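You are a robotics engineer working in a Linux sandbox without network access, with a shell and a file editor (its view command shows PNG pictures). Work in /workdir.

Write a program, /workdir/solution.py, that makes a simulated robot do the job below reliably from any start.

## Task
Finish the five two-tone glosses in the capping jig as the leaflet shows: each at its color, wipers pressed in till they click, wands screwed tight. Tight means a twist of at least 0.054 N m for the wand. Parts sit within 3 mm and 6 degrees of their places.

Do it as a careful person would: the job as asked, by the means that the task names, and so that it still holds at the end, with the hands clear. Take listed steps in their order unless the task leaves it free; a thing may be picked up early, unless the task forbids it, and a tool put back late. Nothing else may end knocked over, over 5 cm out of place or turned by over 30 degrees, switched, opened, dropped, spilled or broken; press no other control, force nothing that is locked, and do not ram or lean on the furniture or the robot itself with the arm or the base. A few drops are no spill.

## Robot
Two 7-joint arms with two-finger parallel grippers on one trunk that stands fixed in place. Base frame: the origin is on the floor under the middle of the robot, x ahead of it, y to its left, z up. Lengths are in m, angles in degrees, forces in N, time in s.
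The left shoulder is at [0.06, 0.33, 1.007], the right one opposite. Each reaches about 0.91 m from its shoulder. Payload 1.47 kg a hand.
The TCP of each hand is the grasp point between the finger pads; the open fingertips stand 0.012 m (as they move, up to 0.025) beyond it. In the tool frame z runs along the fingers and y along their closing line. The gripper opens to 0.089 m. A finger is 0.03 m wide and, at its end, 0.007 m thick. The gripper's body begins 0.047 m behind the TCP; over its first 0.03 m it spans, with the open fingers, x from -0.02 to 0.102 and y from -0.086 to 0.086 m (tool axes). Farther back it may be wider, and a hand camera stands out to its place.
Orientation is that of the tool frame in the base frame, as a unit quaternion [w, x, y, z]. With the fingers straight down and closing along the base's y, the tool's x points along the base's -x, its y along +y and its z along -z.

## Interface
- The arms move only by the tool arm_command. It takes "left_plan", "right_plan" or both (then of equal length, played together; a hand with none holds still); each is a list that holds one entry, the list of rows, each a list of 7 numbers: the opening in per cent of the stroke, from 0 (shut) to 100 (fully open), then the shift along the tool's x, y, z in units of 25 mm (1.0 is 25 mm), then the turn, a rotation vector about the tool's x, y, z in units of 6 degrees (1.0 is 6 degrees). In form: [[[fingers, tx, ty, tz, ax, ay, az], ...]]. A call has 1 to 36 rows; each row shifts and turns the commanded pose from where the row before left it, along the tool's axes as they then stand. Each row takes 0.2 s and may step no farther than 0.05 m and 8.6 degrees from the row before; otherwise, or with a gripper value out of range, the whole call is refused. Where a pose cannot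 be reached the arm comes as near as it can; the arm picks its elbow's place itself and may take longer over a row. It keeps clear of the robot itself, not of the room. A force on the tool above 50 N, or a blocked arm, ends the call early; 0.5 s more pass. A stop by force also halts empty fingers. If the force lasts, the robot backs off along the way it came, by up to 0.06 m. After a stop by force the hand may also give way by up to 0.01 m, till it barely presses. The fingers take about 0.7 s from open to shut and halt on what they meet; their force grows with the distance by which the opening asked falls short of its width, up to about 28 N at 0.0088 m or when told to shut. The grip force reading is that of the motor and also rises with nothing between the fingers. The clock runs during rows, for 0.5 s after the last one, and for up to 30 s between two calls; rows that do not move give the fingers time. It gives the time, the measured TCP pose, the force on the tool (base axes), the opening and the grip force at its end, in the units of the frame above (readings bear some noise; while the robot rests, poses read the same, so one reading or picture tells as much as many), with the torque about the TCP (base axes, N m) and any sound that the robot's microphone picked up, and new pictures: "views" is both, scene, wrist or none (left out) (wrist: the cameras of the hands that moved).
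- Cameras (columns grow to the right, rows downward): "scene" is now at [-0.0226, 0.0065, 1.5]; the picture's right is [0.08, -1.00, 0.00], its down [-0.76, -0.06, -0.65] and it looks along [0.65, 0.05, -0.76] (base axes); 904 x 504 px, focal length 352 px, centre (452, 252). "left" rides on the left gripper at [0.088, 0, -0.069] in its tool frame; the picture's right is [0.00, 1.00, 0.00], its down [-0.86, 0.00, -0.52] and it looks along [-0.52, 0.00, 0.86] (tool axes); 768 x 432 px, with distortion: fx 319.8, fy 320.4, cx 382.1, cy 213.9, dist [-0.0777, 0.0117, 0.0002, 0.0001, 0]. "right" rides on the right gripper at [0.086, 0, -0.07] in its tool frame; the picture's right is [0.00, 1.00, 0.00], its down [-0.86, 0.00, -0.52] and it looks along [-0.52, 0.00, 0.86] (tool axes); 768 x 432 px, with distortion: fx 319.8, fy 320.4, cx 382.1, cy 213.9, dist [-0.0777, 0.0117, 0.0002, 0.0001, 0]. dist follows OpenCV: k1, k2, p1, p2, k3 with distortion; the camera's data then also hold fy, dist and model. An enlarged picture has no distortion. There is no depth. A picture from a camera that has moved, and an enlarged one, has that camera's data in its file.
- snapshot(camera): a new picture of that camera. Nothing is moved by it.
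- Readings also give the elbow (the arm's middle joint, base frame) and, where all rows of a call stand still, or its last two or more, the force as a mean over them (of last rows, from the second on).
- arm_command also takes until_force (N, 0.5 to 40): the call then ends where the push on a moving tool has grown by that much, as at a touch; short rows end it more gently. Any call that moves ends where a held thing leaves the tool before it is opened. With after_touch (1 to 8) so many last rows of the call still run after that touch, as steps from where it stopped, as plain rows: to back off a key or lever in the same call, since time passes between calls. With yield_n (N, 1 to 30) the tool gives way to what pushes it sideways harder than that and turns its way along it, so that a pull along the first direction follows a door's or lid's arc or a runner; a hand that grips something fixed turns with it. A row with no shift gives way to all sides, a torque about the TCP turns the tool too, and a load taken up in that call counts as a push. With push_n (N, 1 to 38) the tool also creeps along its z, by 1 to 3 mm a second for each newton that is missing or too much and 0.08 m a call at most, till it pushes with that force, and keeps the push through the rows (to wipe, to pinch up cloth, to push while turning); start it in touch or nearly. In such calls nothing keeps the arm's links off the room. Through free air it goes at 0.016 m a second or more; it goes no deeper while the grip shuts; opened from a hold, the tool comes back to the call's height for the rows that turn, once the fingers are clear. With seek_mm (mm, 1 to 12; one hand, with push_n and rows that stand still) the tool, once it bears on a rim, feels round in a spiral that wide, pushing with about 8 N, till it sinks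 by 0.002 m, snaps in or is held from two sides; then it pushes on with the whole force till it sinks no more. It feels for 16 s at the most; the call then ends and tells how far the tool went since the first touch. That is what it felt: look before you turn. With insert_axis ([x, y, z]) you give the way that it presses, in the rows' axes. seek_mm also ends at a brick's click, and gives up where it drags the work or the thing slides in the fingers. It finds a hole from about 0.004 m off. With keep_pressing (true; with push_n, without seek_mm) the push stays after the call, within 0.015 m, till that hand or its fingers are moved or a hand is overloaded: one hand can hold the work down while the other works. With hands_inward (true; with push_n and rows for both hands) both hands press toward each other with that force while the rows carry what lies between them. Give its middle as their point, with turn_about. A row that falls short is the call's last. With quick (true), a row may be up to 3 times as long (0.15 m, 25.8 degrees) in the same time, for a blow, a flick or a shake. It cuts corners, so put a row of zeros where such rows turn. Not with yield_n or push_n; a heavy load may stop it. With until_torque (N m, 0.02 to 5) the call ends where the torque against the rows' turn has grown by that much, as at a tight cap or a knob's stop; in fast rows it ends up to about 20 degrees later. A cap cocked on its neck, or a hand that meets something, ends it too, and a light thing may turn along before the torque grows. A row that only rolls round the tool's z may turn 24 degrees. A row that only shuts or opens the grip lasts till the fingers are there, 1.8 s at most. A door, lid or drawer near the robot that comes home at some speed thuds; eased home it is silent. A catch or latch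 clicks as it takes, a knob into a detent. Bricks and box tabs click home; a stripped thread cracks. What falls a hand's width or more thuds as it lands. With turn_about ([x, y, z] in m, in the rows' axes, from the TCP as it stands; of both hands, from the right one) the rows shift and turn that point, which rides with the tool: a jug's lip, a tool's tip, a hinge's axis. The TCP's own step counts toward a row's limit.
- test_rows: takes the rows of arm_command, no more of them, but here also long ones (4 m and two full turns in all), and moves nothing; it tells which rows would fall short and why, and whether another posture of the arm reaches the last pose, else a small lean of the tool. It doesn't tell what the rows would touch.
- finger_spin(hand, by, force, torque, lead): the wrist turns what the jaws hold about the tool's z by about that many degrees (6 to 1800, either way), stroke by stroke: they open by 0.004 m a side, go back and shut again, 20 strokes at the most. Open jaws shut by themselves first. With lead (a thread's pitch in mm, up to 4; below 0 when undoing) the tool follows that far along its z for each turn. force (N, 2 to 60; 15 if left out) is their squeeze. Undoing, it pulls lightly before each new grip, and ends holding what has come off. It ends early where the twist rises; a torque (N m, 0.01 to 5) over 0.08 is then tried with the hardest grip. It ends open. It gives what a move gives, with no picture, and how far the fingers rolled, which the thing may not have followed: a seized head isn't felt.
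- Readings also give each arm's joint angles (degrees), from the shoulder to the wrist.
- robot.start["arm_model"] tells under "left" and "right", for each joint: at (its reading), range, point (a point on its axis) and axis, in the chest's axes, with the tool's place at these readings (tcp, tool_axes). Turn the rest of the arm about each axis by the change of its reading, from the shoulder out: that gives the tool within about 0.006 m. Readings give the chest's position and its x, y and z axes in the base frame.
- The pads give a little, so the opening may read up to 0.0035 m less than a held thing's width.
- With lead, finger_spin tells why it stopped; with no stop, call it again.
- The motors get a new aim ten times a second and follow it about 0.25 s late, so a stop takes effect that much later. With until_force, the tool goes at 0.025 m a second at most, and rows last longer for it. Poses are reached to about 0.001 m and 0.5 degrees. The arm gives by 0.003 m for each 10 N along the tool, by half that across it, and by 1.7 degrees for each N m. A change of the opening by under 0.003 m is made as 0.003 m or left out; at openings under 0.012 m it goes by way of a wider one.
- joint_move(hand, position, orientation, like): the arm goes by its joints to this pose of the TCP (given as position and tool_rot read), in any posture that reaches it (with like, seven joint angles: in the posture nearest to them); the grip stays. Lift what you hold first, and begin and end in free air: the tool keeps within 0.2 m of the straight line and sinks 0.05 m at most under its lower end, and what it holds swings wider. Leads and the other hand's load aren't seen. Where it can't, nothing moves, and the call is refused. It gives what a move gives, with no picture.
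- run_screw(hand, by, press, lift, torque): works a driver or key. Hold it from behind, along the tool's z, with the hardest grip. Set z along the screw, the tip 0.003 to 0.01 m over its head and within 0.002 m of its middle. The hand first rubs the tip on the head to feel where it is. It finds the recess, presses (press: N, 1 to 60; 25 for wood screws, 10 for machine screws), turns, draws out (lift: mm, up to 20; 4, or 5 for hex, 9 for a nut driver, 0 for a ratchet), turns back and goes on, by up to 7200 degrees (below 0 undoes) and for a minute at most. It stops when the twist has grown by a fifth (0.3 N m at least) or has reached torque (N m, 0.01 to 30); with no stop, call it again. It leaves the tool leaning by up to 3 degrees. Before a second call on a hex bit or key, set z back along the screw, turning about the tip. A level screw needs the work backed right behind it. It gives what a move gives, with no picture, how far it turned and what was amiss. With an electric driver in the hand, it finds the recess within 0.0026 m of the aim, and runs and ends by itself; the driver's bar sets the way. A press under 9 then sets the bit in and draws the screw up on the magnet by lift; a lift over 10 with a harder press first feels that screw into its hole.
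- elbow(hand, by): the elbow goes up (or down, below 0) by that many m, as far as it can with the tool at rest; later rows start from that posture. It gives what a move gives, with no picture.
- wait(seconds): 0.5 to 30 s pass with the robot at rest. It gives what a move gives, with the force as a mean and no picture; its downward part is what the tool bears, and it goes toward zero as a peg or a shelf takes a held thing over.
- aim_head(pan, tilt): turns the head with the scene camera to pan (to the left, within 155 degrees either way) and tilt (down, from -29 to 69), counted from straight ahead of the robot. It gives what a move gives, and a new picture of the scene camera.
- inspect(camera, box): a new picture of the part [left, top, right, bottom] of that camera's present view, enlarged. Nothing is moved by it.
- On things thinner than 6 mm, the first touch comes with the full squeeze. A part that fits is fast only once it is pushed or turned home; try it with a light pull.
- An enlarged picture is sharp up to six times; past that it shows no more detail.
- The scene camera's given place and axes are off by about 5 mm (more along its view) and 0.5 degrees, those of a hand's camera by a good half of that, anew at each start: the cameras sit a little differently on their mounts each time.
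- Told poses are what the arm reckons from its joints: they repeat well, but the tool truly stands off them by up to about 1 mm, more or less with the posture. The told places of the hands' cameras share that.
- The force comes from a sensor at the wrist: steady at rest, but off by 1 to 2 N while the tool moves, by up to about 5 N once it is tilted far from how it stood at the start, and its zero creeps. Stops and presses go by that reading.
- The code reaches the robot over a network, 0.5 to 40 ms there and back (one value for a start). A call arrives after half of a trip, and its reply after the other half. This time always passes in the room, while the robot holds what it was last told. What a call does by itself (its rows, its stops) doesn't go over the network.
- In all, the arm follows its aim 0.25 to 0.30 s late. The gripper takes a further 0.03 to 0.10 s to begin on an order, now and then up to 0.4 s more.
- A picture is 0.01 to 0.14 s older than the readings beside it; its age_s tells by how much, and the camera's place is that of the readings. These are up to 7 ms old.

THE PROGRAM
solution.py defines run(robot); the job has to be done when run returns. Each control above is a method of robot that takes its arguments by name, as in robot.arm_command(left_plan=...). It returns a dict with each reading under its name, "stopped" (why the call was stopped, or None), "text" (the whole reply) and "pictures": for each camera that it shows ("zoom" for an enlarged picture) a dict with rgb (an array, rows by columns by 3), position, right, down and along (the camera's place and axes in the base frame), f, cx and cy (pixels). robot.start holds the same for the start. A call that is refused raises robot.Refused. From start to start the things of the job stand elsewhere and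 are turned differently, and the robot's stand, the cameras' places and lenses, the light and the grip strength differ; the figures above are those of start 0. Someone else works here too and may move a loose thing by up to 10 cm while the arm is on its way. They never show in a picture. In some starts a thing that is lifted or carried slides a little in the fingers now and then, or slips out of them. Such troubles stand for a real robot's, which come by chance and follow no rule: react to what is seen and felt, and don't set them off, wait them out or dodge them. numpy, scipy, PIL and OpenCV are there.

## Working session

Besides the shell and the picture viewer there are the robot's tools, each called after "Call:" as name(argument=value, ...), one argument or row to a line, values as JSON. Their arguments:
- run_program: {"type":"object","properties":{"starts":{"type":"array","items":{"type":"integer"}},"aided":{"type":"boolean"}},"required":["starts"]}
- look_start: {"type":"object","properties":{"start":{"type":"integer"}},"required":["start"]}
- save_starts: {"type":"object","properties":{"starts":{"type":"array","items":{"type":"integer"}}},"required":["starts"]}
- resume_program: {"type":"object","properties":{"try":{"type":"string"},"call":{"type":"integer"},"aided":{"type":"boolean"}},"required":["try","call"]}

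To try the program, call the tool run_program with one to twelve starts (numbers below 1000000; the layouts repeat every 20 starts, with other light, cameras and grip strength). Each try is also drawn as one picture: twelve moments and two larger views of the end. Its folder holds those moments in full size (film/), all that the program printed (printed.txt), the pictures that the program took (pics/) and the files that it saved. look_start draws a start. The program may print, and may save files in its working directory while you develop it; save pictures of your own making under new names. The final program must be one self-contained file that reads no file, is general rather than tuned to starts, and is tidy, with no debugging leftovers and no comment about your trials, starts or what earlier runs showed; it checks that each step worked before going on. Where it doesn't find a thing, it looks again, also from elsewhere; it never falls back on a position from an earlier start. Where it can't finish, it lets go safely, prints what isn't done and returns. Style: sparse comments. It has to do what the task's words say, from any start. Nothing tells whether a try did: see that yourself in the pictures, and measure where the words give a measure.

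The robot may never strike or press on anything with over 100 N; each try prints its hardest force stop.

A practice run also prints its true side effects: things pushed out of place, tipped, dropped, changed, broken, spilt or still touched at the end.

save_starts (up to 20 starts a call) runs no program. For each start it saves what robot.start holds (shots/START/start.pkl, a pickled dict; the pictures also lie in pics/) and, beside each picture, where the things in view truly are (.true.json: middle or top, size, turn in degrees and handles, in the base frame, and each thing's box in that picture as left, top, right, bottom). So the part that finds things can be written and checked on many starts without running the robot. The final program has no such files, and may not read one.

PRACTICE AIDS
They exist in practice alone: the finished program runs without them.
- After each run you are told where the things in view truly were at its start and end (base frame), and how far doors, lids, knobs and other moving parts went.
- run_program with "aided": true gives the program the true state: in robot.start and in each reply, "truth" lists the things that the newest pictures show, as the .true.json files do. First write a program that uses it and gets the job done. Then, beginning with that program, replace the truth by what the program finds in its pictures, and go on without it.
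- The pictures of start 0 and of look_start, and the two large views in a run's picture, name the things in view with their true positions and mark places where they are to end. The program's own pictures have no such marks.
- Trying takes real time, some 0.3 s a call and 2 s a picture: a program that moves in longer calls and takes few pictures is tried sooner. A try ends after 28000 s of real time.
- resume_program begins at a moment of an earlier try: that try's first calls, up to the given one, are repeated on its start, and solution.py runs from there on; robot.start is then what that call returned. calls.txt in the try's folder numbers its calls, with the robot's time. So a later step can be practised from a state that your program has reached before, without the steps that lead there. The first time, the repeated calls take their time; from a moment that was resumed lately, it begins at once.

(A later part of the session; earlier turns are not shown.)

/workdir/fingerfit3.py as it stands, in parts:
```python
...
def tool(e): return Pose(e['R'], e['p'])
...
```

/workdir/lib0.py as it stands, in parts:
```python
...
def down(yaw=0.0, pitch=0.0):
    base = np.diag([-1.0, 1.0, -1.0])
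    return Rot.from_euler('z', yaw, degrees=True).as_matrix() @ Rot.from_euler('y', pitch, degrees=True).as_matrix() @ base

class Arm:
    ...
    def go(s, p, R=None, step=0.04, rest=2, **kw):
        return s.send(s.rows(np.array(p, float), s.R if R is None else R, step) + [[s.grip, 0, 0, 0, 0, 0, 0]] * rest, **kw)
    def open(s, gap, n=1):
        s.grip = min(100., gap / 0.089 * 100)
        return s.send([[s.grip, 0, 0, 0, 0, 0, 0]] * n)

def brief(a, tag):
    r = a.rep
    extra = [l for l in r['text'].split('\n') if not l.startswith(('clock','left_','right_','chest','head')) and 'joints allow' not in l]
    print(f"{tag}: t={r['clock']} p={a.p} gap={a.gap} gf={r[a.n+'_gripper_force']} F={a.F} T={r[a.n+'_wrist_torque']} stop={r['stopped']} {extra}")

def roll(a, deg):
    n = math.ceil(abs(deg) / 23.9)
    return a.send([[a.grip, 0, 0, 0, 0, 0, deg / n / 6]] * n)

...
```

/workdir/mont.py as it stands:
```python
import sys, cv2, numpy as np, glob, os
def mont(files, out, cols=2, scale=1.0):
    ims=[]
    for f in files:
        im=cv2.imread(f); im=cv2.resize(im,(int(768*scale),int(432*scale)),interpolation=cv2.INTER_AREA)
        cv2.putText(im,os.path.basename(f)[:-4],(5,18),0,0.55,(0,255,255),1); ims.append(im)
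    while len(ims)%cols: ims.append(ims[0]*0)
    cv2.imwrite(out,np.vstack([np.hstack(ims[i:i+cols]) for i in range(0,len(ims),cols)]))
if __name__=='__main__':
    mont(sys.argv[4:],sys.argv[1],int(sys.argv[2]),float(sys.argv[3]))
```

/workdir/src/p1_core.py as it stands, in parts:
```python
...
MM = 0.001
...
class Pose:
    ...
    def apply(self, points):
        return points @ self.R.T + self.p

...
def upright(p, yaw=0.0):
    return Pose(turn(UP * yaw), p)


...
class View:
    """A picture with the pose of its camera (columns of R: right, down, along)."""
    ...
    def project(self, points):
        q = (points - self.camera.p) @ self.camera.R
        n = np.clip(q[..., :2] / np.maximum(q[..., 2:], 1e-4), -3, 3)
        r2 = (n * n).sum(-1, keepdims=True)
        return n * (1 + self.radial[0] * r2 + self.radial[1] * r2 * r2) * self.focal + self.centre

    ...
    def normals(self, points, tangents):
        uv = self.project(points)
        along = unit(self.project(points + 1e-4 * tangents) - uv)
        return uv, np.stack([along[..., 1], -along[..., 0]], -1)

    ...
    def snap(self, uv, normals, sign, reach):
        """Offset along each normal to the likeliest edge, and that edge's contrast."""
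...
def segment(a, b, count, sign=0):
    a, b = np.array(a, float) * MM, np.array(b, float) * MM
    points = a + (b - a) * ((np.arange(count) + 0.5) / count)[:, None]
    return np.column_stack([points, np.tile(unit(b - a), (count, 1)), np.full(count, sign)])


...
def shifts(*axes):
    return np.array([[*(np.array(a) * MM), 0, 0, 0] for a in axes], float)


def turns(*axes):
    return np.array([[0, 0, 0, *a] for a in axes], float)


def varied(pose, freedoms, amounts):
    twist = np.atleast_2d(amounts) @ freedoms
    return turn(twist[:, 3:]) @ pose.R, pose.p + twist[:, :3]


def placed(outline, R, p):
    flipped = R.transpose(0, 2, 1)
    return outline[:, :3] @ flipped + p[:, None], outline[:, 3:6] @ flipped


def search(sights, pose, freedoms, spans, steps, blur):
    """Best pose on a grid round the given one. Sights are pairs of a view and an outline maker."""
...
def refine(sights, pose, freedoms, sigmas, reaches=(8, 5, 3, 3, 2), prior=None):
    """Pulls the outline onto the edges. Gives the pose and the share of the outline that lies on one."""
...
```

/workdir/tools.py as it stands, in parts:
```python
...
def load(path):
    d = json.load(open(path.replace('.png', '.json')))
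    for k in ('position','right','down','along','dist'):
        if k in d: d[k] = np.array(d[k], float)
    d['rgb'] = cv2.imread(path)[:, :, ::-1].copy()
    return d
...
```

```bash
cd /workdir && python3 mont.py v/a.png 2 1.0 runs/009_start7/pics/{012_left,016_left,030_zoom,033_zoom,035_zoom,056_zoom}.png && cat runs/009_start7/pics/030_zoom.json && python3 - <<'E'
import json
for t in json.load(open('shots/0/pics/000_scene.true.json')): print(t)
E
```

```text
{"position": [0.5023, -0.049, 0.9655], "right": [-0.0028, -1.0, 0.0039], "down": [-1.0, 0.0028, 0.0029], "along": [-0.0029, -0.0039, -1.0], "f": 474.4, "cx": 384.2, "cy": 329.1, "age_s": 0.029}time_s
things
```

View /workdir/v/a.png

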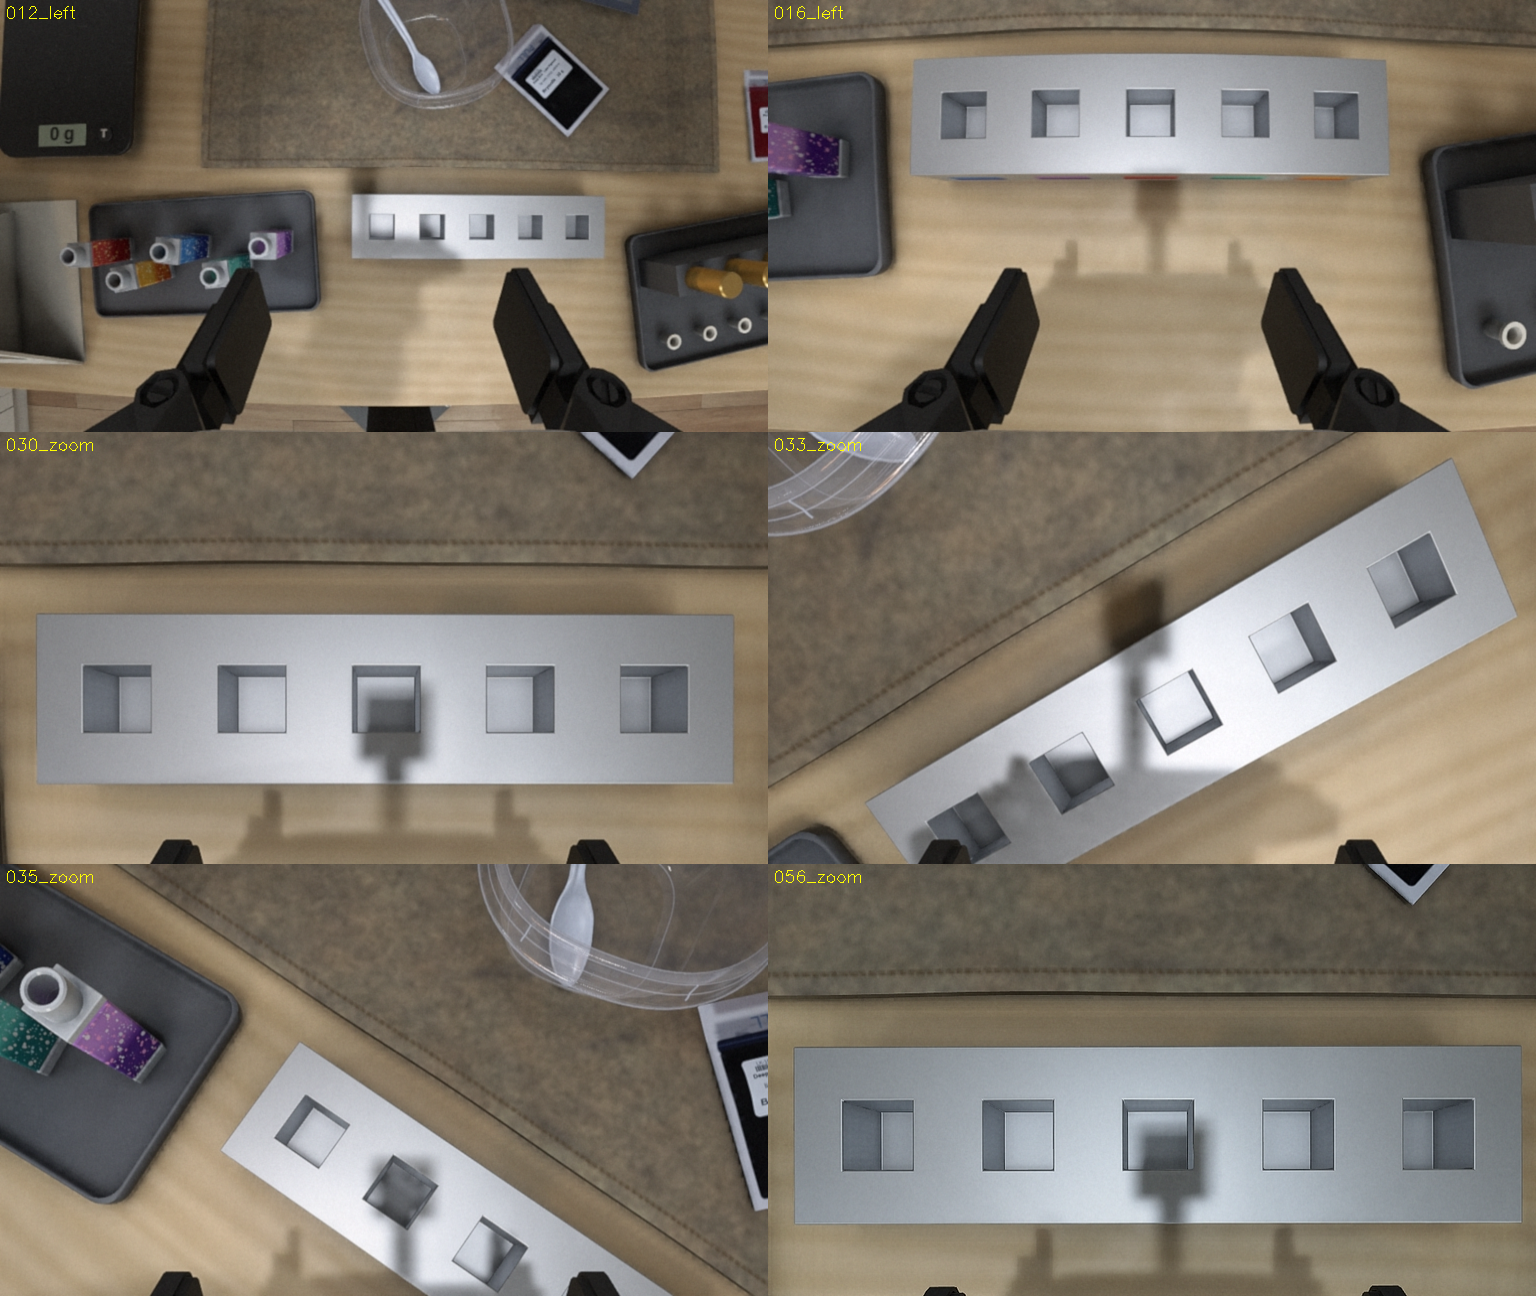

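View /workdir/start0/pics/000_scene.png

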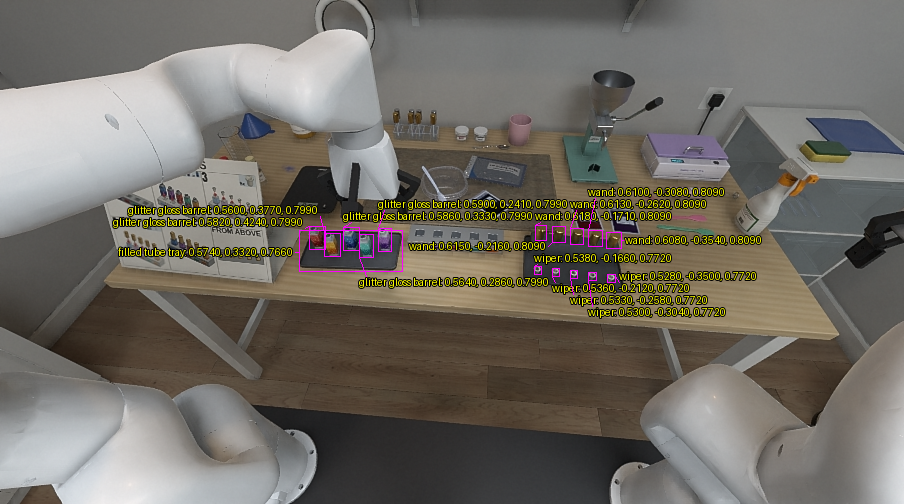

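```bash
cd /workdir && cat > jigfit.py <<'E'
import sys, pickle; sys.path.insert(0, 'src')
from p1_core import *
from fingerfit3 import draw, told, tool
np.set_printoptions(precision=3, suppress=True, linewidth=160)
mounts = pickle.load(open('mounts.pkl', 'rb'))
J = {7:(0.525,-0.05), 3:(0.675,0), 13:(0.725,0.05), 6:(0.625,0.15), 10:(0.625,0.1), 17:(0.575,-0.05)}
def box(cx, cy, a, b, z, na, nb):
    c = [[cx - a, cy - b, z], [cx + a, cy - b, z], [cx + a, cy + b, z], [cx - a, cy + b, z]]
    return np.vstack([segment(c[i], c[(i + 1) % 4], (na, nb)[i % 2]) for i in range(4)])
def jig(m):
    return np.vstack([box(0, 0, m[0], m[1], 0, 8, 30)] + [box(0, 50 * k, m[2], m[2], 0, 6, 6) for k in range(-2, 3)])
FREE = np.vstack([shifts(*np.eye(3)), turns(*np.eye(3))])
m = np.array([31.5, 130, 12.7])
for s in J:
    log = pickle.load(open(f'runs/009_start{s}/log.pkl', 'rb'))
    for h in ('left', 'right'):
        for e in [e for e in log if e['hand'] == h and e['tag'] == 'jig']:
            v = View(e['pic'], tool(e) @ mounts[s, h])
            sh = lambda pose, eye: jig(m)
            true = upright([*J[s], 0.794])
            pose = search([(v, sh)], true, shifts(*np.eye(3)), (4, 4, 6), (1, 1, 2), 0.7 * MM)
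            pose, share = refine([(v, sh)], pose, FREE, [9, 9, 9, 5, 5, 5])
            # dims
            o = jig(m); uv, n = v.normals(*placed(o, *varied(pose, FREE, np.vstack([np.zeros(6), 0.05 * np.eye(6)]))))
            off, st = v.snap(uv[0], n[0], o[:, 6], 3)
            A = np.zeros((len(o), 9)); A[:, :6] = (((uv[1:] - uv[0]) * n[0]).sum(-1) / 0.05).T
            for k in range(3):
                mm = m.copy(); mm[k] += .01; A[:, 6 + k] = ((v.project(pose.apply(jig(mm)[:, :3])) - uv[0]) * n[0]).sum(-1) / 0.01
            ok = st > .05; d = np.zeros(9)
            for sc in (2, 1, .5): w = ok / (1 + ((off - A @ d) / sc) ** 2); d = np.linalg.solve((A.T * w) @ A + 1e-3 * np.eye(9), (A.T * w) @ off)
            print(s, h, (pose.p - true.p) * 1000, np.degrees(Rotation.from_matrix(pose.R).as_rotvec()), round(share, 2), m + d[6:], d[:3])
E
python3 jigfit.py
```

```text
7 left [ 0.479 -0.411 -1.234] [-0.213 -1.646 -0.101] 0.92 [ 31.74  129.908  12.816] [ 0.116 -0.107 -0.274]
7 left [-0.055 -0.657 -1.412] [-0.034  1.416 -0.158] 0.94 [ 31.765 129.764  12.737] [-0.07   0.003 -0.178]
7 left [ 0.627 -0.128  0.143] [-0.656 -1.732 -0.165] 0.94 [ 31.711 129.836  12.77 ] [ 0.155  0.027 -1.183]
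7 right [ 0.085  0.401 -1.95 ] [ 0.031 -1.026  0.035] 0.97 [ 31.662 129.855  12.832] [ 0.07  -0.087 -0.183]
7 right [-0.011  0.183 -1.673] [-0.01   1.394  0.066] 0.95 [ 31.732 129.671  12.855] [-0.192  0.058 -0.399]
7 right [ 0.102  0.464 -1.378] [-0.25  -0.927  0.141] 0.99 [ 31.591 129.741  12.853] [ 0.076  0.042 -0.59 ]
3 left [-0.281  0.268 -2.257] [-0.075 -0.995 -0.033] 0.95 [ 31.722 129.898  12.785] [ 0.103 -0.053 -0.226]
3 left [-0.25   0.358 -2.359] [ 0.175  1.344 -0.1  ] 0.94 [ 31.779 129.784  12.772] [-0.04   0.03  -0.189]
3 left [-0.204  0.146 -1.124] [-0.566 -1.641 -0.034] 0.96 [ 31.676 129.786  12.787] [ 0.11   0.094 -0.658]
3 right [ 0.209 -0.088 -2.239] [-0.006 -0.954 -0.096] 0.95 [ 31.783 130.13   12.749] [ 0.099 -0.013 -0.236]
3 right [ 0.246 -0.445 -2.184] [ 0.137  1.533 -0.136] 0.91 [ 31.878 129.751  12.677] [-0.105  0.03  -0.176]
3 right [ 0.02   0.073 -0.79 ] [-0.328 -0.951 -0.038] 0.91 [ 31.8   130.091  12.694] [ 0.107  0.201 -1.361]
13 left [ 0.095 -0.062 -1.803] [-0.193 -1.296 -0.01 ] 0.94 [ 31.667 129.783  12.794] [ 0.083 -0.084 -0.126]
13 left [-0.184 -0.471 -1.742] [-0.078  1.518 -0.109] 0.96 [ 31.739 129.748  12.779] [-0.07   0.002 -0.174]
13 left [ 0.012 -0.164 -0.8  ] [-0.627 -1.255 -0.014] 0.96 [ 31.65  129.713  12.826] [ 0.113  0.141 -0.725]
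13 right [-0.097  0.853 -1.421] [-0.118 -1.258 -0.003] 0.97 [ 31.762 129.927  12.735] [ 0.101 -0.039 -0.136]
13 right [-0.473  0.483 -1.52 ] [ 0.269  1.591 -0.099] 0.91 [ 31.838 129.698  12.707] [-0.147  0.052 -0.297]
13 right [-0.287  1.028 -0.573] [-0.308 -1.236  0.043] 0.96 [ 31.733 129.847  12.708] [ 0.103  0.088 -0.83 ]
6 left [-0.128 -0.404 -2.301] [-0.07  -1.241 -0.071] 0.95 [ 31.671 129.825  12.809] [ 0.077 -0.057 -0.206]
6 left [-0.268 -0.894 -2.516] [-0.056  1.191  0.009] 0.97 [ 31.73  129.736  12.759] [-0.049  0.028 -0.146]
6 left [-0.463 -0.619 -1.199] [-0.699 -0.854 -0.115] 0.96 [ 31.739 129.902  12.832] [ 0.129  0.091 -1.436]
6 right [-0.061  0.82  -1.735] [ 0.051 -1.218  0.092] 0.94 [ 31.7   129.843  12.805] [ 0.075 -0.089 -0.195]
6 right [ 0.047  0.479 -1.83 ] [ 0.098  1.031 -0.14 ] 0.94 [ 31.738 129.668  12.791] [-0.114  0.05  -0.342]
6 right [ 0.008  0.572 -1.114] [-0.269 -0.926 -0.02 ] 0.99 [ 31.654 129.793  12.771] [ 0.07   0.037 -0.637]
10 left [ 1.016  0.196 -1.283] [-0.152 -1.156  0.003] 0.97 [ 31.657 129.884  12.807] [ 0.07  -0.058 -0.165]
10 left [ 0.745  0.363 -1.619] [0.008 1.052 0.016] 0.95 [ 31.716 129.787  12.783] [-0.042  0.019 -0.138]
10 left [ 1.004  0.541 -0.476] [-0.547 -1.383 -0.046] 0.94 [ 31.635 129.833  12.815] [ 0.08   0.091 -0.551]
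10 right [ 0.308 -0.109 -2.115] [ 0.127 -0.936 -0.047] 0.97 [ 31.747 129.996  12.767] [ 0.097  0.002 -0.234]
10 right [-0.068  0.152 -1.858] [ 0.245  1.964 -0.111] 0.96 [ 31.82  129.772  12.734] [-0.163  0.015 -0.248]
10 right [ 0.097  0.013 -1.207] [-0.433 -0.473 -0.036] 0.96 [ 31.754 130.015  12.74 ] [ 0.099  0.133 -1.172]
17 left [ 0.563 -0.655 -1.326] [-0.151 -1.396 -0.01 ] 0.97 [ 31.746 129.942  12.777] [ 0.106 -0.015 -0.222]
17 left [ 0.574 -0.597 -1.13 ] [ 0.116  0.762 -0.118] 0.93 [ 31.776 129.964  12.715] [-0.034  0.036 -0.232]
17 left [ 0.459 -0.261 -0.247] [-0.685 -1.12   0.004] 0.95 [ 31.805 129.992  12.821] [ 0.162  0.104 -1.496]
17 right [ 0.742 -1.022 -2.35 ] [ 0.055 -0.333 -0.033] 0.92 [ 31.843 130.175  12.741] [ 0.12  -0.007 -0.22 ]
17 right [ 0.618 -0.946 -2.257] [ 0.195  1.437 -0.128] 0.94 [ 31.898 129.844  12.687] [-0.135  0.043 -0.224]
17 right [ 1.09  -1.069 -0.404] [-0.496 -0.921 -0.151] 0.91 [ 31.817 130.278  12.684] [ 0.129  0.186 -1.494]
```

```bash
cd /workdir && for r in runs/00[2-8]*; do echo $r $(ls $r/pics/*.png | xargs -n1 basename | tr '\n' ' '); done; python3 - <<'E'
import json, pickle, numpy as np
for t in json.load(open('shots/0/pics/000_scene.true.json'))['things']: print(t)
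for s in range(20):
    d = pickle.load(open(f'shots/{s}/start.pkl','rb'))
    print(s, d['left_position'], np.round(d['left_tool_rot'],2), d['left_joint angles'][6], d['right_position'], np.round(d['right_tool_rot'],2), d['right_joint angles'][6], d['chest position'])
E
```

```text
runs/002_start7 000_left.png 000_right.png 000_scene.png
runs/003_start7 000_left.png 000_right.png 000_scene.png 001_zoom.png 002_zoom.png 003_zoom.png 004_zoom.png 005_left.png 006_zoom.png 007_left.png 008_zoom.png 009_right.png 011_zoom.png 012_right.png 013_zoom.png
runs/004_start7 000_left.png 000_right.png 000_scene.png 003_left.png 005_left.png 007_left.png 008_zoom.png 010_left.png 012_zoom.png 013_left.png 015_left.png 018_right.png 019_right.png
runs/005_start7 020_right.png 071_right.png 073_right.png 075_zoom.png 077_right.png 078_zoom.png 079_right.png 081_zoom.png 083_right.png 084_zoom.png
runs/006_start7 086_zoom.png 089_right.png 107_right.png 110_zoom.png 113_right.png 115_right.png 117_right.png 118_zoom.png 121_right.png 122_zoom.png 123_right.png
runs/007_start7 087_zoom.png 100_right.png 103_zoom.png 114_right.png 116_right.png 119_right.png 122_right.png 125_right.png 128_right.png
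runs/008_start7 123_right.png 144_right.png 159_right.png 174_right.png 188_right.png
{'name': 'glitter gloss barrel', 'centre': [0.586, 0.333, 0.799], 'size': [0.024, 0.024, 0.071], 'yaw': -95.0, 'tilt': 0, 'foot_top_z': [0.764, 0.835], 'box': [343, 227, 359, 250]}
{'name': 'glitter gloss barrel', 'centre': [0.59, 0.241, 0.799], 'size': [0.024, 0.024, 0.071], 'yaw': -91.0, 'tilt': 0, 'foot_top_z': [0.764, 0.835], 'box': [378, 228, 391, 251]}
{'name': 'glitter gloss barrel', 'centre': [0.582, 0.424, 0.799], 'size': [0.024, 0.024, 0.071], 'yaw': -87.0, 'tilt': 0, 'foot_top_z': [0.764, 0.835], 'box': [309, 226, 325, 249]}
{'name': 'glitter gloss barrel', 'centre': [0.564, 0.286, 0.799], 'size': [0.024, 0.024, 0.071], 'yaw': -83.0, 'tilt': 0, 'foot_top_z': [0.764, 0.835], 'box': [359, 234, 373, 257]}
{'name': 'glitter gloss barrel', 'centre': [0.56, 0.377, 0.799], 'size': [0.024, 0.024, 0.071], 'yaw': -79.0, 'tilt': 0, 'foot_top_z': [0.764, 0.835], 'box': [324, 233, 340, 256]}
{'name': 'wiper', 'centre': [0.538, -0.166, 0.772], 'size': [0.017, 0.016, 0.016], 'yaw': -93.0, 'tilt': 0, 'foot_top_z': [0.764, 0.78], 'box': [534, 266, 541, 274]}
{'name': 'wand', 'centre': [0.618, -0.171, 0.809], 'size': [0.024, 0.024, 0.083], 'yaw': -93.0, 'tilt': 0, 'foot_top_z': [0.767, 0.85], 'box': [535, 225, 546, 240]}
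{'name': 'wiper', 'centre': [0.536, -0.212, 0.772], 'size': [0.017, 0.016, 0.016], 'yaw': -93.0, 'tilt': 0, 'foot_top_z': [0.764, 0.78], 'box': [552, 268, 559, 276]}
{'name': 'wand', 'centre': [0.615, -0.216, 0.809], 'size': [0.024, 0.024, 0.083], 'yaw': -93.0, 'tilt': 0, 'foot_top_z': [0.767, 0.85], 'box': [552, 226, 565, 242]}
{'name': 'wiper', 'centre': [0.533, -0.258, 0.772], 'size': [0.017, 0.016, 0.016], 'yaw': -93.0, 'tilt': 0, 'foot_top_z': [0.764, 0.78], 'box': [570, 270, 577, 278]}
{'name': 'wand', 'centre': [0.613, -0.262, 0.809], 'size': [0.024, 0.024, 0.083], 'yaw': -93.0, 'tilt': 0, 'foot_top_z': [0.767, 0.85], 'box': [570, 228, 583, 244]}
{'name': 'wiper', 'centre': [0.53, -0.304, 0.772], 'size': [0.017, 0.016, 0.016], 'yaw': -93.0, 'tilt': 0, 'foot_top_z': [0.764, 0.78], 'box': [588, 272, 596, 280]}
{'name': 'wand', 'centre': [0.61, -0.308, 0.809], 'size': [0.024, 0.024, 0.083], 'yaw': -93.0, 'tilt': 0, 'foot_top_z': [0.767, 0.85], 'box': [588, 230, 602, 246]}
{'name': 'wiper', 'centre': [0.528, -0.35, 0.772], 'size': [0.017, 0.016, 0.016], 'yaw': -93.0, 'tilt': 0, 'foot_top_z': [0.764, 0.78], 'box': [607, 274, 615, 282]}
{'name': 'wand', 'centre': [0.608, -0.354, 0.809], 'size': [0.024, 0.024, 0.083], 'yaw': -93.0, 'tilt': 0, 'foot_top_z': [0.767, 0.85], 'box': [606, 232, 621, 248]}
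{'name': 'filled tube tray', 'centre': [0.574, 0.332, 0.766], 'size': [0.26, 0.13, 0.012], 'yaw': -87.0, 'tilt': 0, 'foot_top_z': [0.76, 0.772], 'box': [299, 230, 402, 271]}
0 [0.4254, 0.1817, 1.0647] [0. 0. 1. 0.] -154.1 [0.3484, -0.6088, 1.1022] [-0. -0.  1.  0.] 134.0 [-0.0, 0.0001, 1.0069]
1 [0.4613, 0.2875, 1.0376] [0. 0. 1. 0.] -162.2 [0.4428, -0.1351, 1.0483] [0. 0. 1. 0.] -148.1 [-0.0003, 0.0, 1.0071]
2 [0.4596, 0.0562, 1.0185] [0. 0. 1. 0.] -145.5 [0.4645, -0.345, 1.0183] [ 0.  0.  1. -0.] -158.4 [-0.0, -0.0, 1.0069]
3 [0.4621, 0.6536, 1.0274] [0. 0. 1. 0.] 136.2 [0.3324, -0.6236, 1.0548] [0. 0. 1. 0.] 136.5 [-0.0001, -0.0001, 1.0071]
4 [0.4308, 0.1685, 1.0459] [-0.  0.  1.  0.] -153.2 [0.4448, -0.2295, 1.0869] [-0.  0.  1.  0.] -135.1 [0.0001, 0.0001, 1.007]
5 [0.3798, 0.0961, 1.077] [-0.  0.  1. -0.] -143.3 [0.3825, -0.2604, 1.1183] [0. 0. 1. 0.] -140.0 [-0.0001, -0.0, 1.0068]
6 [0.378, 0.2664, 1.0649] [0. 0. 1. 0.] -134.2 [0.3717, -0.1229, 1.1107] [0. 0. 1. 0.] -139.5 [-0.0002, 0.0, 1.0071]
7 [0.4497, 0.1086, 1.048] [0. 0. 1. 0.] -150.6 [0.3703, -0.2776, 1.0921] [0. 0. 1. 0.] -139.4 [-0.0001, 0.0001, 1.0069]
8 [0.3695, 0.1291, 1.1015] [0. 0. 1. 0.] -138.8 [0.3636, -0.1437, 1.091] [-0.  0.  1. -0.] -139.5 [0.0001, 0.0, 1.007]
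9 [0.3292, 0.6266, 1.0591] [0. 0. 1. 0.] 130.4 [0.4275, -0.1778, 1.0454] [ 0.  0.  1. -0.] -138.7 [0.0001, 0.0, 1.007]
10 [0.4264, 0.1814, 1.0703] [ 0. -0.  1.  0.] -154.0 [0.4616, -0.6542, 1.0905] [0. 0. 1. 0.] 139.6 [0.0001, 0.0001, 1.0069]
11 [0.4315, 0.1674, 1.0494] [0. 0. 1. 0.] -153.1 [0.3621, -0.1488, 1.1059] [0. 0. 1. 0.] -140.4 [0.0, 0.0002, 1.007]
12 [0.3569, 0.1606, 1.105] [ 0.  0.  1. -0.] -138.9 [0.4572, -0.6595, 1.103] [0. 0. 1. 0.] 138.8 [0.0001, -0.0, 1.0069]
13 [0.4309, 0.1682, 1.0091] [0. 0. 1. 0.] -153.3 [0.3513, -0.6045, 1.0458] [ 0. -0.  1.  0.] 134.6 [0.0001, 0.0002, 1.0071]
14 [0.3599, 0.1552, 1.111] [0. 0. 1. 0.] -138.6 [0.4628, -0.6534, 1.039] [ 0. -0.  1.  0.] 139.8 [0.0001, -0.0, 1.007]
15 [0.3885, 0.0506, 1.0937] [0. 0. 1. 0.] -140.4 [0.5785, -0.3222, 1.0218] [0. 0. 1. 0.] -149.7 [0.0, 0.0001, 1.0069]
16 [0.4286, 0.1743, 1.0453] [0. 0. 1. 0.] -143.8 [0.3298, -0.6261, 1.0991] [0. 0. 1. 0.] 133.7 [-0.0, 0.0, 1.0069]
17 [0.4529, 0.0939, 1.0507] [ 0.  0.  1. -0.] -149.2 [0.4401, -0.3373, 1.0268] [0. 0. 1. 0.] -155.9 [0.0, -0.0001, 1.0071]
18 [0.4431, 0.1307, 1.0379] [0. 0. 1. 0.] -149.0 [0.5384, -0.3212, 1.0277] [0. 0. 1. 0.] -152.5 [-0.0, 0.0, 1.0071]
19 [0.4301, 0.1707, 1.0223] [0. 0. 1. 0.] -150.4 [0.4059, -0.2209, 1.0638] [ 0. -0.  1.  0.] -145.7 [0.0, -0.0001, 1.0069]
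```

```bash
cd /workdir && python3 mont.py v/a.png 3 0.8 runs/004_start7/pics/{007_left,008_zoom,010_left,012_zoom,019_right}.png runs/005_start7/pics/{073_right,075_zoom,078_zoom,081_zoom,084_zoom}.png runs/006_start7/pics/{107_right,110_zoom,118_zoom,122_zoom}.png runs/007_start7/pics/103_zoom.png
```

```text
(no output)
```

View /workdir/v/a.png

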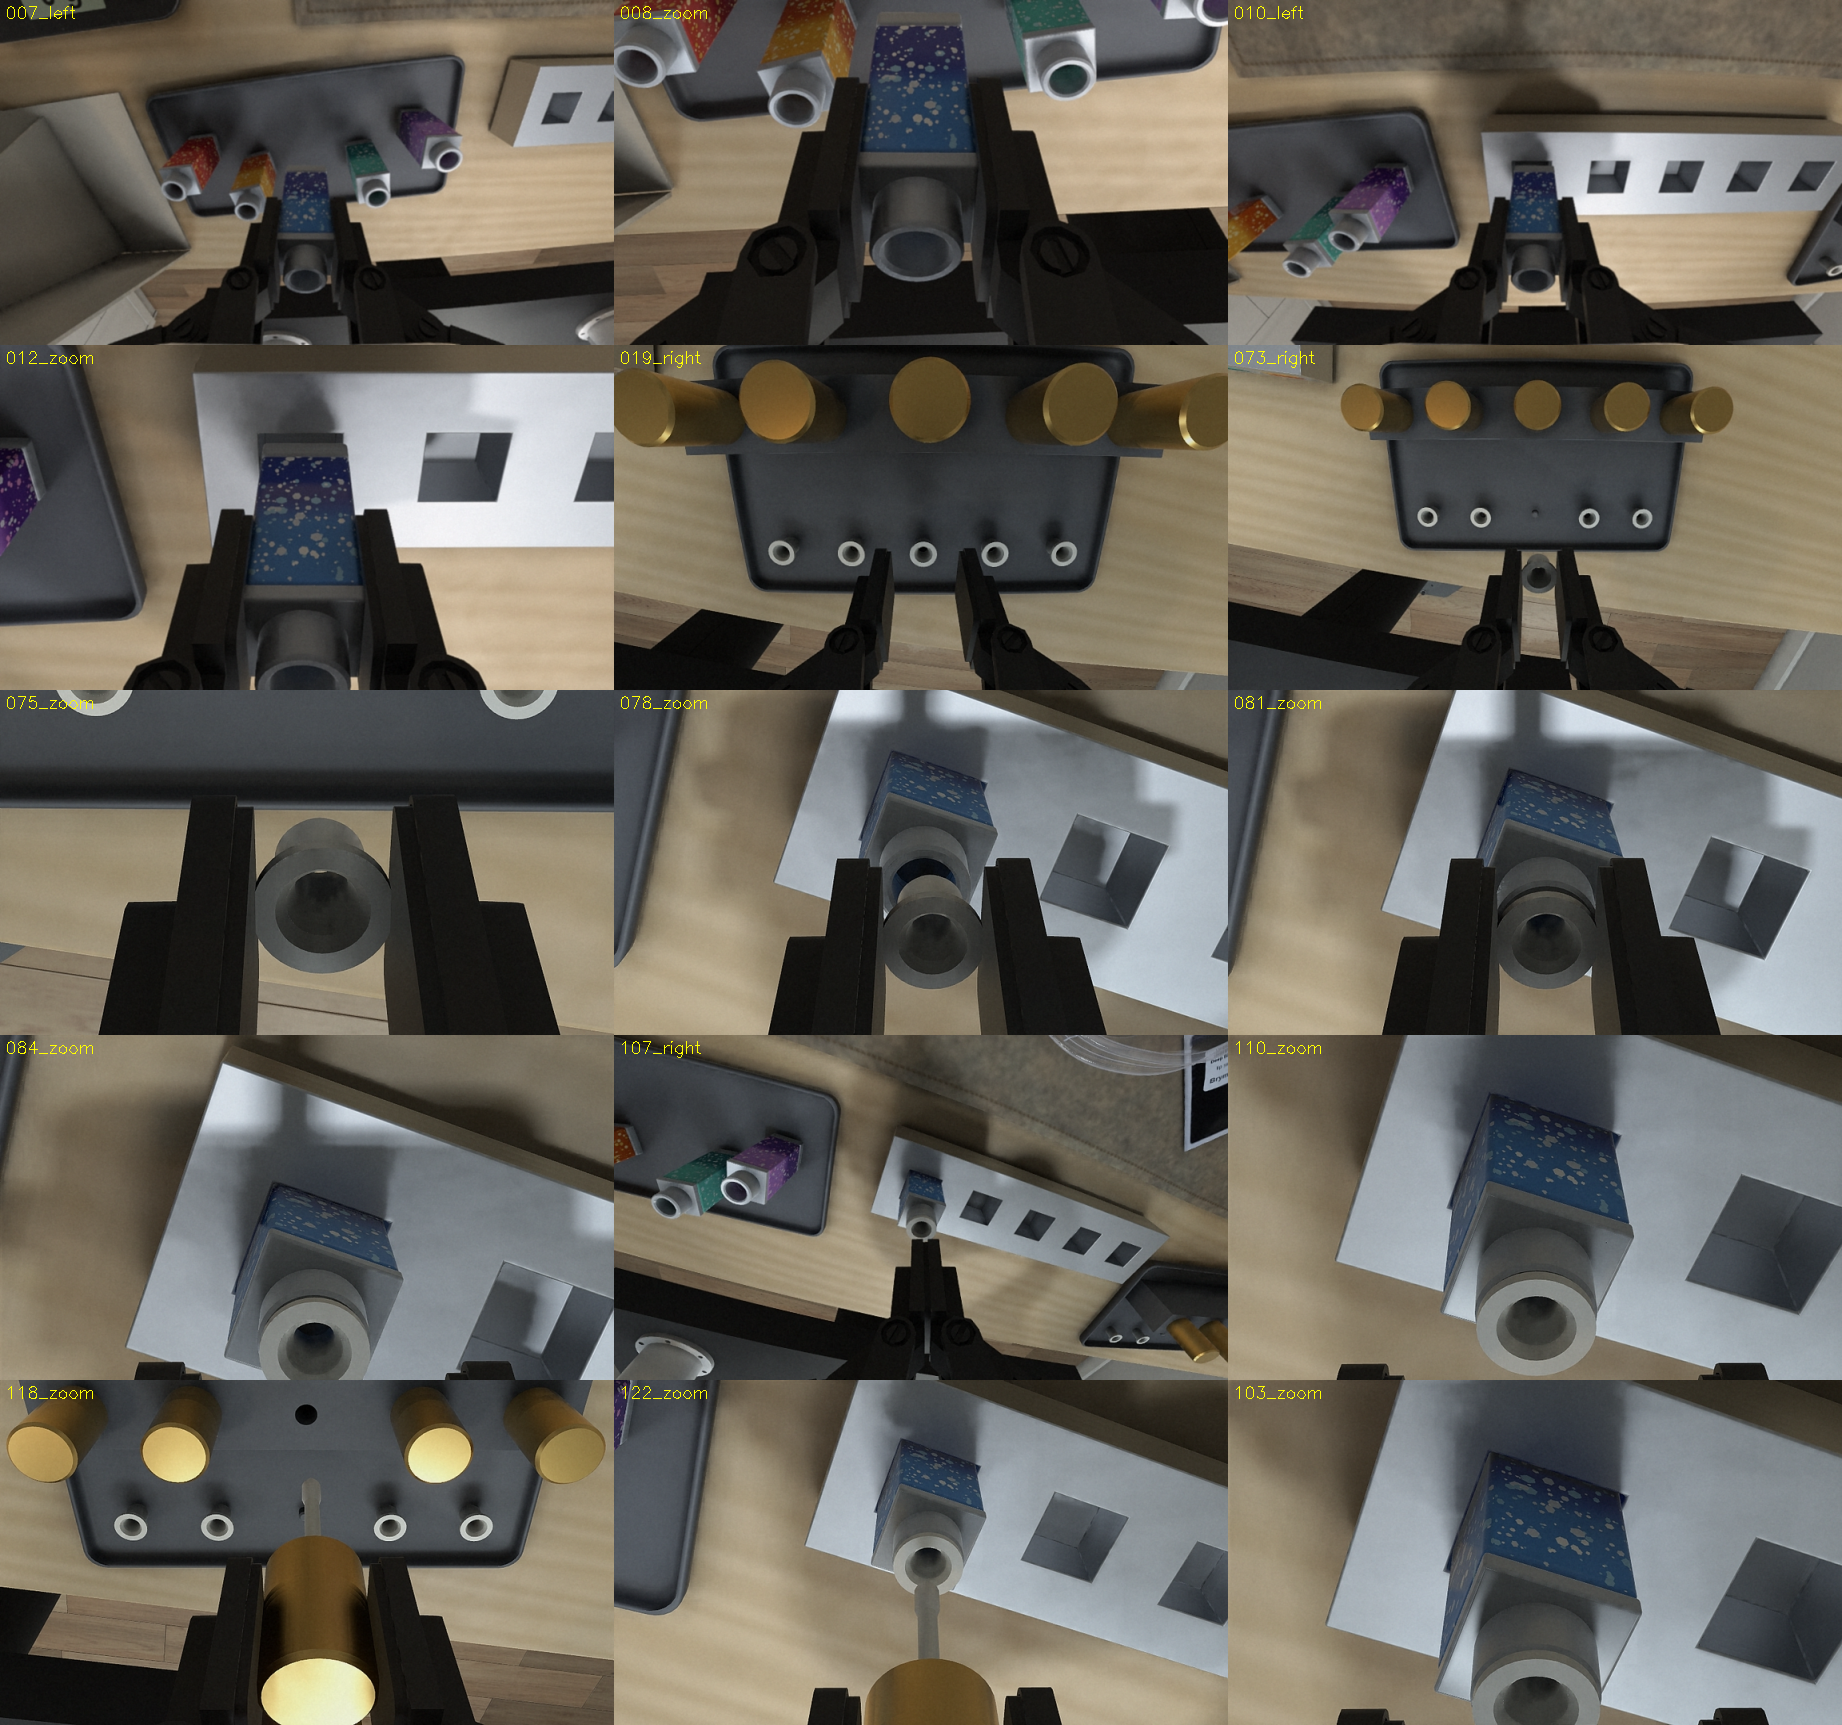

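```bash
cd /workdir && python3 - <<'E'
import json, pickle, numpy as np, glob
names=set()
for s in range(20):
    T={}
    for f in glob.glob(f'shots/{s}/pics/*.true.json'):
        for t in json.load(open(f))['things']: T[t['name'], tuple(t['centre'])]=t; names.add(t['name'])
    B=sorted([t for t in T.values() if 'barrel' in t['name']], key=lambda t:t['centre'][1])
    print(s, [(t['centre'][0], t['centre'][1], t['yaw']+90) for t in B], [(t['name'], t['centre'], t['size'], t['yaw']) for t in T.values() if not any(k in t['name'] for k in ('barrel','wand','wiper','tray'))])
print(names)
d = pickle.load(open(f'shots/0/start.pkl','rb'))
for h in ('left','right'):
    print(d['arm_model'][h])
E
```

```text
0 [(0.59, 0.241, -1.0), (0.564, 0.286, 7.0), (0.586, 0.333, -5.0), (0.56, 0.377, 11.0), (0.582, 0.424, 3.0)] []
1 [(0.622, 0.305, -1.0), (0.595, 0.35, 7.0), (0.616, 0.397, -5.0), (0.59, 0.442, 11.0), (0.611, 0.489, 3.0)] []
2 [(0.494, 0.149, -3.0), (0.469, 0.194, 5.0), (0.492, 0.241, -7.0), (0.467, 0.286, 9.0), (0.489, 0.332, 1.0)] []
3 [(0.616, 0.199, -7.0), (0.595, 0.246, 1.0), (0.621, 0.291, -11.0), (0.6, 0.338, 5.0), (0.626, 0.383, -3.0)] [('capping leaflet', [0.599, 0.659, 0.893], [0.42, 0.193, 0.265], -92.0)]
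4 [(0.584, 0.251, -13.0), (0.568, 0.3, -5.0), (0.599, 0.341, -17.0), (0.583, 0.391, -1.0), (0.614, 0.432, -9.0)] []
5 [(0.523, 0.145, -14.0), (0.508, 0.194, -6.0), (0.54, 0.235, -18.0), (0.525, 0.285, -2.0), (0.557, 0.326, -10.0)] []
6 [(0.532, 0.35, -14.0), (0.516, 0.4, -6.0), (0.548, 0.441, -18.0), (0.532, 0.49, -2.0), (0.564, 0.532, -10.0)] []
7 [(0.508, 0.158, 0.0), (0.481, 0.202, 8.0), (0.502, 0.25, -4.0), (0.476, 0.294, 12.0), (0.497, 0.341, 4.0)] []
8 [(0.494, 0.251, -5.0), (0.471, 0.297, 3.0), (0.495, 0.343, -9.0), (0.472, 0.389, 7.0), (0.496, 0.435, -1.0)] []
9 [(0.585, 0.307, -8.0), (0.564, 0.354, 0.0), (0.591, 0.398, -12.0), (0.57, 0.446, 4.0), (0.598, 0.49, -4.0)] []
10 [(0.624, 0.298, -1.0), (0.598, 0.343, 7.0), (0.619, 0.39, -5.0), (0.593, 0.434, 11.0), (0.615, 0.482, 3.0)] [('capping jig', [0.625, 0.1, 0.777], [0.26, 0.064, 0.034], -90.0)]
11 [(0.572, 0.247, -12.0), (0.555, 0.296, -4.0), (0.585, 0.338, -16.0), (0.568, 0.387, 0.0), (0.598, 0.429, -8.0)] [('capping jig', [0.625, 0.05, 0.777], [0.26, 0.064, 0.034], -90.0)]
12 [(0.672, 0.303, 5.0), (0.641, 0.344, 13.0), (0.658, 0.394, 1.0), (0.627, 0.435, 17.0), (0.643, 0.484, 9.0)] []
13 [(0.71, 0.255, -1.0), (0.683, 0.3, 7.0), (0.705, 0.347, -5.0), (0.678, 0.391, 11.0), (0.699, 0.439, 3.0)] [('capping jig', [0.725, 0.05, 0.777], [0.26, 0.064, 0.034], -90.0)]
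14 [(0.652, 0.302, 9.0), (0.618, 0.341, 17.0), (0.631, 0.391, 5.0), (0.597, 0.43, 21.0), (0.61, 0.481, 13.0)] [('mini spatula', [0.78, -0.557, 0.763], [0.158, 0.026, 0.006], -95.0)]
15 [(0.511, 0.149, -16.0), (0.497, 0.199, -8.0), (0.53, 0.239, -20.0), (0.516, 0.289, -4.0), (0.548, 0.329, -12.0)] []
16 [(0.643, 0.187, -5.0), (0.62, 0.233, 3.0), (0.644, 0.279, -9.0), (0.621, 0.325, 7.0), (0.645, 0.371, -1.0)] []
17 [(0.523, 0.139, -5.0), (0.5, 0.185, 3.0), (0.525, 0.231, -9.0), (0.502, 0.277, 7.0), (0.527, 0.323, -1.0)] []
18 [(0.542, 0.206, 2.0), (0.513, 0.249, 10.0), (0.532, 0.297, -2.0), (0.503, 0.34, 14.0), (0.522, 0.388, 6.0)] []
19 [(0.723, 0.195, 0.0), (0.696, 0.239, 8.0), (0.717, 0.286, -4.0), (0.69, 0.331, 12.0), (0.711, 0.378, 4.0)] []
{'glitter gloss barrel', 'filled tube tray', 'mini spatula', 'capping leaflet', 'wand tray', 'capping jig', 'wiper', 'wand'}
{'at': [38.99, -17.05, -14.44, 117.75, -4.27, 78.87, -154.08], 'range': [[-175.0, 175.0], [-116.0, 118.0], [-175.0, 175.0], [-3.0, 181.0], [-175.0, 175.0], [-95.0, 178.0], [-175.0, 175.0]], 'point': [[0.06, 0.33, 0.0], [0.06, 0.33, 0.0], [-0.0068, 0.384, 0.2801], [0.0393, 0.3636, 0.295], [0.3573, 0.215, 0.3044], [0.3573, 0.215, 0.3044], [0.4255, 0.1818, 0.2074]], 'axis': [[0.0, 0.0, -1.0], [0.6292, 0.7772, 0.0], [0.2278, -0.1844, -0.9561], [0.424, 0.9027, -0.0731], [-0.8818, 0.4299, 0.1939], [0.4382, 0.8989, -0.0001], [0.0008, -0.0003, 1.0]], 'slides': [False, False, False, False, False, False, False], 'tcp': [0.4254, 0.1818, 0.0576], 'tool_axes': [[-1.0, 0.0012, 0.0008], [0.0012, 1.0, 0.0003], [-0.0008, 0.0003, -1.0]]}
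{'at': [-53.5, -14.8, 8.06, 109.97, 2.0, 84.72, 134.0], 'range': [[-175.0, 175.0], [-116.0, 118.0], [-175.0, 175.0], [-3.0, 181.0], [-175.0, 175.0], [-95.0, 178.0], [-175.0, 175.0]], 'point': [[0.06, -0.33, 0.0], [0.06, -0.33, 0.0], [0.0155, -0.2698, 0.2833], [0.0513, -0.3058, 0.2966], [0.2956, -0.5539, 0.342], [0.2956, -0.5539, 0.342], [0.3484, -0.6085, 0.245]], 'axis': [[0.0, 0.0, 1.0], [0.8038, 0.5948, 0.0], [-0.152, 0.2054, 0.9668], [0.7153, 0.6979, -0.0358], [0.693, -0.715, -0.0925], [0.718, 0.6961, -0.001], [-0.001, -0.0004, -1.0]], 'slides': [False, False, False, False, False, False, False], 'tcp': [0.3483, -0.6086, 0.0952], 'tool_axes': [[-1.0, -0.002, 0.001], [-0.002, 1.0, -0.0004], [-0.001, -0.0004, -1.0]]}
```

```bash
cd /workdir && cat lib0.py > solution.py && cat >> solution.py <<'E'
import pickle
def run(robot):
    L, R = Arm(robot, 'left'), Arm(robot, 'right')
    log = []
    def shot(a, tag, box=None):
        r = robot.snapshot(camera=a.n) if box is None else robot.inspect(camera=a.n, box=box)
        pic = list(r['pictures'].values())[0]
        log.append(dict(tag=tag, hand=a.n, pic=pic, p=a.p, R=a.R, gap=a.gap, truth=r.get('truth'), other=(L.p, L.R)))
        return r
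    for a, s in ((L, 1), (R, -1)):
        a.go([a.p[0], a.p[1], 1.1], rest=0)
        a.go([0.40, a.p[1]*0.5 + 0.15 * s, 1.1], rest=0)
        j7 = a.rep[a.n + '_joint angles'][6]
        roll(a, 180 * np.sign(j7) * s)
        a.go([0.38, 0.33 * s, 1.08], down(180))
    L.go([0.55, 0.45, 1.12], down(180, 31))
    shot(L, 'leaf')
    L.go([0.5, 0.2, 1.05], down(180, 0)); L.open(0.032)
    R.go([0.5, -0.3, 1.1], down(180, 0))
    R.go([0.5, -0.3, 1.1], down(270, 0))
    R.go([0.5, -0.15, 1.1], down(270, 80))
    R.go([0.5, -0.1, 1.02], down(270, 110)); brief(R, 'R')
    shot(R, 'side')
    L.go([0.5, 0.2, 1.05], down(90, 0))
    shot(R, 'front')
    L.go([0.5, 0.2, 1.05], down(180, 0))
    pickle.dump(log, open('log.pkl', 'wb'))
E
```

```text
(no output)
```

Call:
run_program(
  starts=[3],
  aided=true,
)

```text
start 3: the program ran to its end; ended at 36 s after 20 calls; force stops 0; side effects: none; picture: runs/010_start3/film.png
truly, at the start (base frame, m): glitter gloss barrel middle [0.621, 0.291, 0.799], turned -101.0 degrees; glitter gloss barrel middle [0.616, 0.199, 0.799], turned -97.0 degrees; glitter gloss barrel middle [0.626, 0.383, 0.799], turned -93.0 degrees; glitter gloss barrel middle [0.595, 0.246, 0.799], turned -89.0 degrees; glitter gloss barrel middle [0.6, 0.338, 0.799], turned -85.0 degrees; wiper middle [0.576, -0.199, 0.772], turned -86.0 degrees; wand middle [0.656, -0.193, 0.809], turned -86.0 degrees; wiper middle [0.58, -0.245, 0.772], turned -86.0 degrees; wand middle [0.659, -0.239, 0.809], turned -86.0 degrees; wiper middle [0.583, -0.291, 0.772], turned -86.0 degrees; wand middle [0.663, -0.284, 0.809], turned -86.0 degrees; wiper middle [0.587, -0.336, 0.772], turned -86.0 degrees; wand middle [0.666, -0.33,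 0.809], turned -86.0 degrees; wiper middle [0.59, -0.382, 0.772], turned -86.0 degrees; wand middle [0.67, -0.376, 0.809], turned -86.0 degrees; capping leaflet middle [0.599, 0.659, 0.893], turned -92.0 degrees
truly, at the end (base frame, m): glitter gloss barrel middle [0.621, 0.291, 0.799], turned -101.0 degrees; glitter gloss barrel middle [0.616, 0.199, 0.799], turned -97.0 degrees; glitter gloss barrel middle [0.626, 0.383, 0.799], turned -93.0 degrees; glitter gloss barrel middle [0.595, 0.246, 0.799], turned -89.0 degrees; glitter gloss barrel middle [0.6, 0.338, 0.799], turned -85.0 degrees; wiper middle [0.576, -0.199, 0.772], turned -86.0 degrees; wiper middle [0.58, -0.245, 0.772], turned -86.0 degrees; wiper middle [0.583, -0.291, 0.772], turned -86.0 degrees; wiper middle [0.587, -0.336, 0.772], turned -86.0 degrees; wiper middle [0.59, -0.382, 0.772], turned -86.0 degrees; capping jig middle [0.675, 0.0, 0.777], turned -90.0 degrees; filled tube tray middle [0.609, 0.292, 0.766], turned -93.0 degrees; wand tray middle [0.628, -0.287, 0.787], turned -86.0 degrees; pigment pouch middle [0.839, -0.09, 0.768], turned -42.0 degrees; kitchen scale tare button middle [0.774, 0.405, 0.779], slid to -0.0 (shut 0.0, open 0.002); mixing tub middle [0.86, 0.05, 0.799], turned -76.0 degrees
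truly, parts that move: kitchen scale tare button slides from 0 (shut) to 2 (open) mm: -0 at the start, -0 to -0 on the way, -0 at the end
R: t=28.7 p=[ 0.501  -0.1002  1.0204] gap=0.0889 gf=0.0 F=[ 0.4 -0.8  0.1] T=[-0.06, -0.02, 0.06] stop=None []
```

```bash
cd /workdir && ls runs/010_start3/pics && python3 mont.py v/a.png 2 1.2 $(ls runs/010_start3/pics/0[1-9]*.png) runs/010_start3/pics/000_left.png
```

```text
000_left.json
000_left.png
000_right.json
000_right.png
000_scene.json
000_scene.png
012_left.json
012_left.png
021_right.json
021_right.png
024_right.json
024_right.png
```

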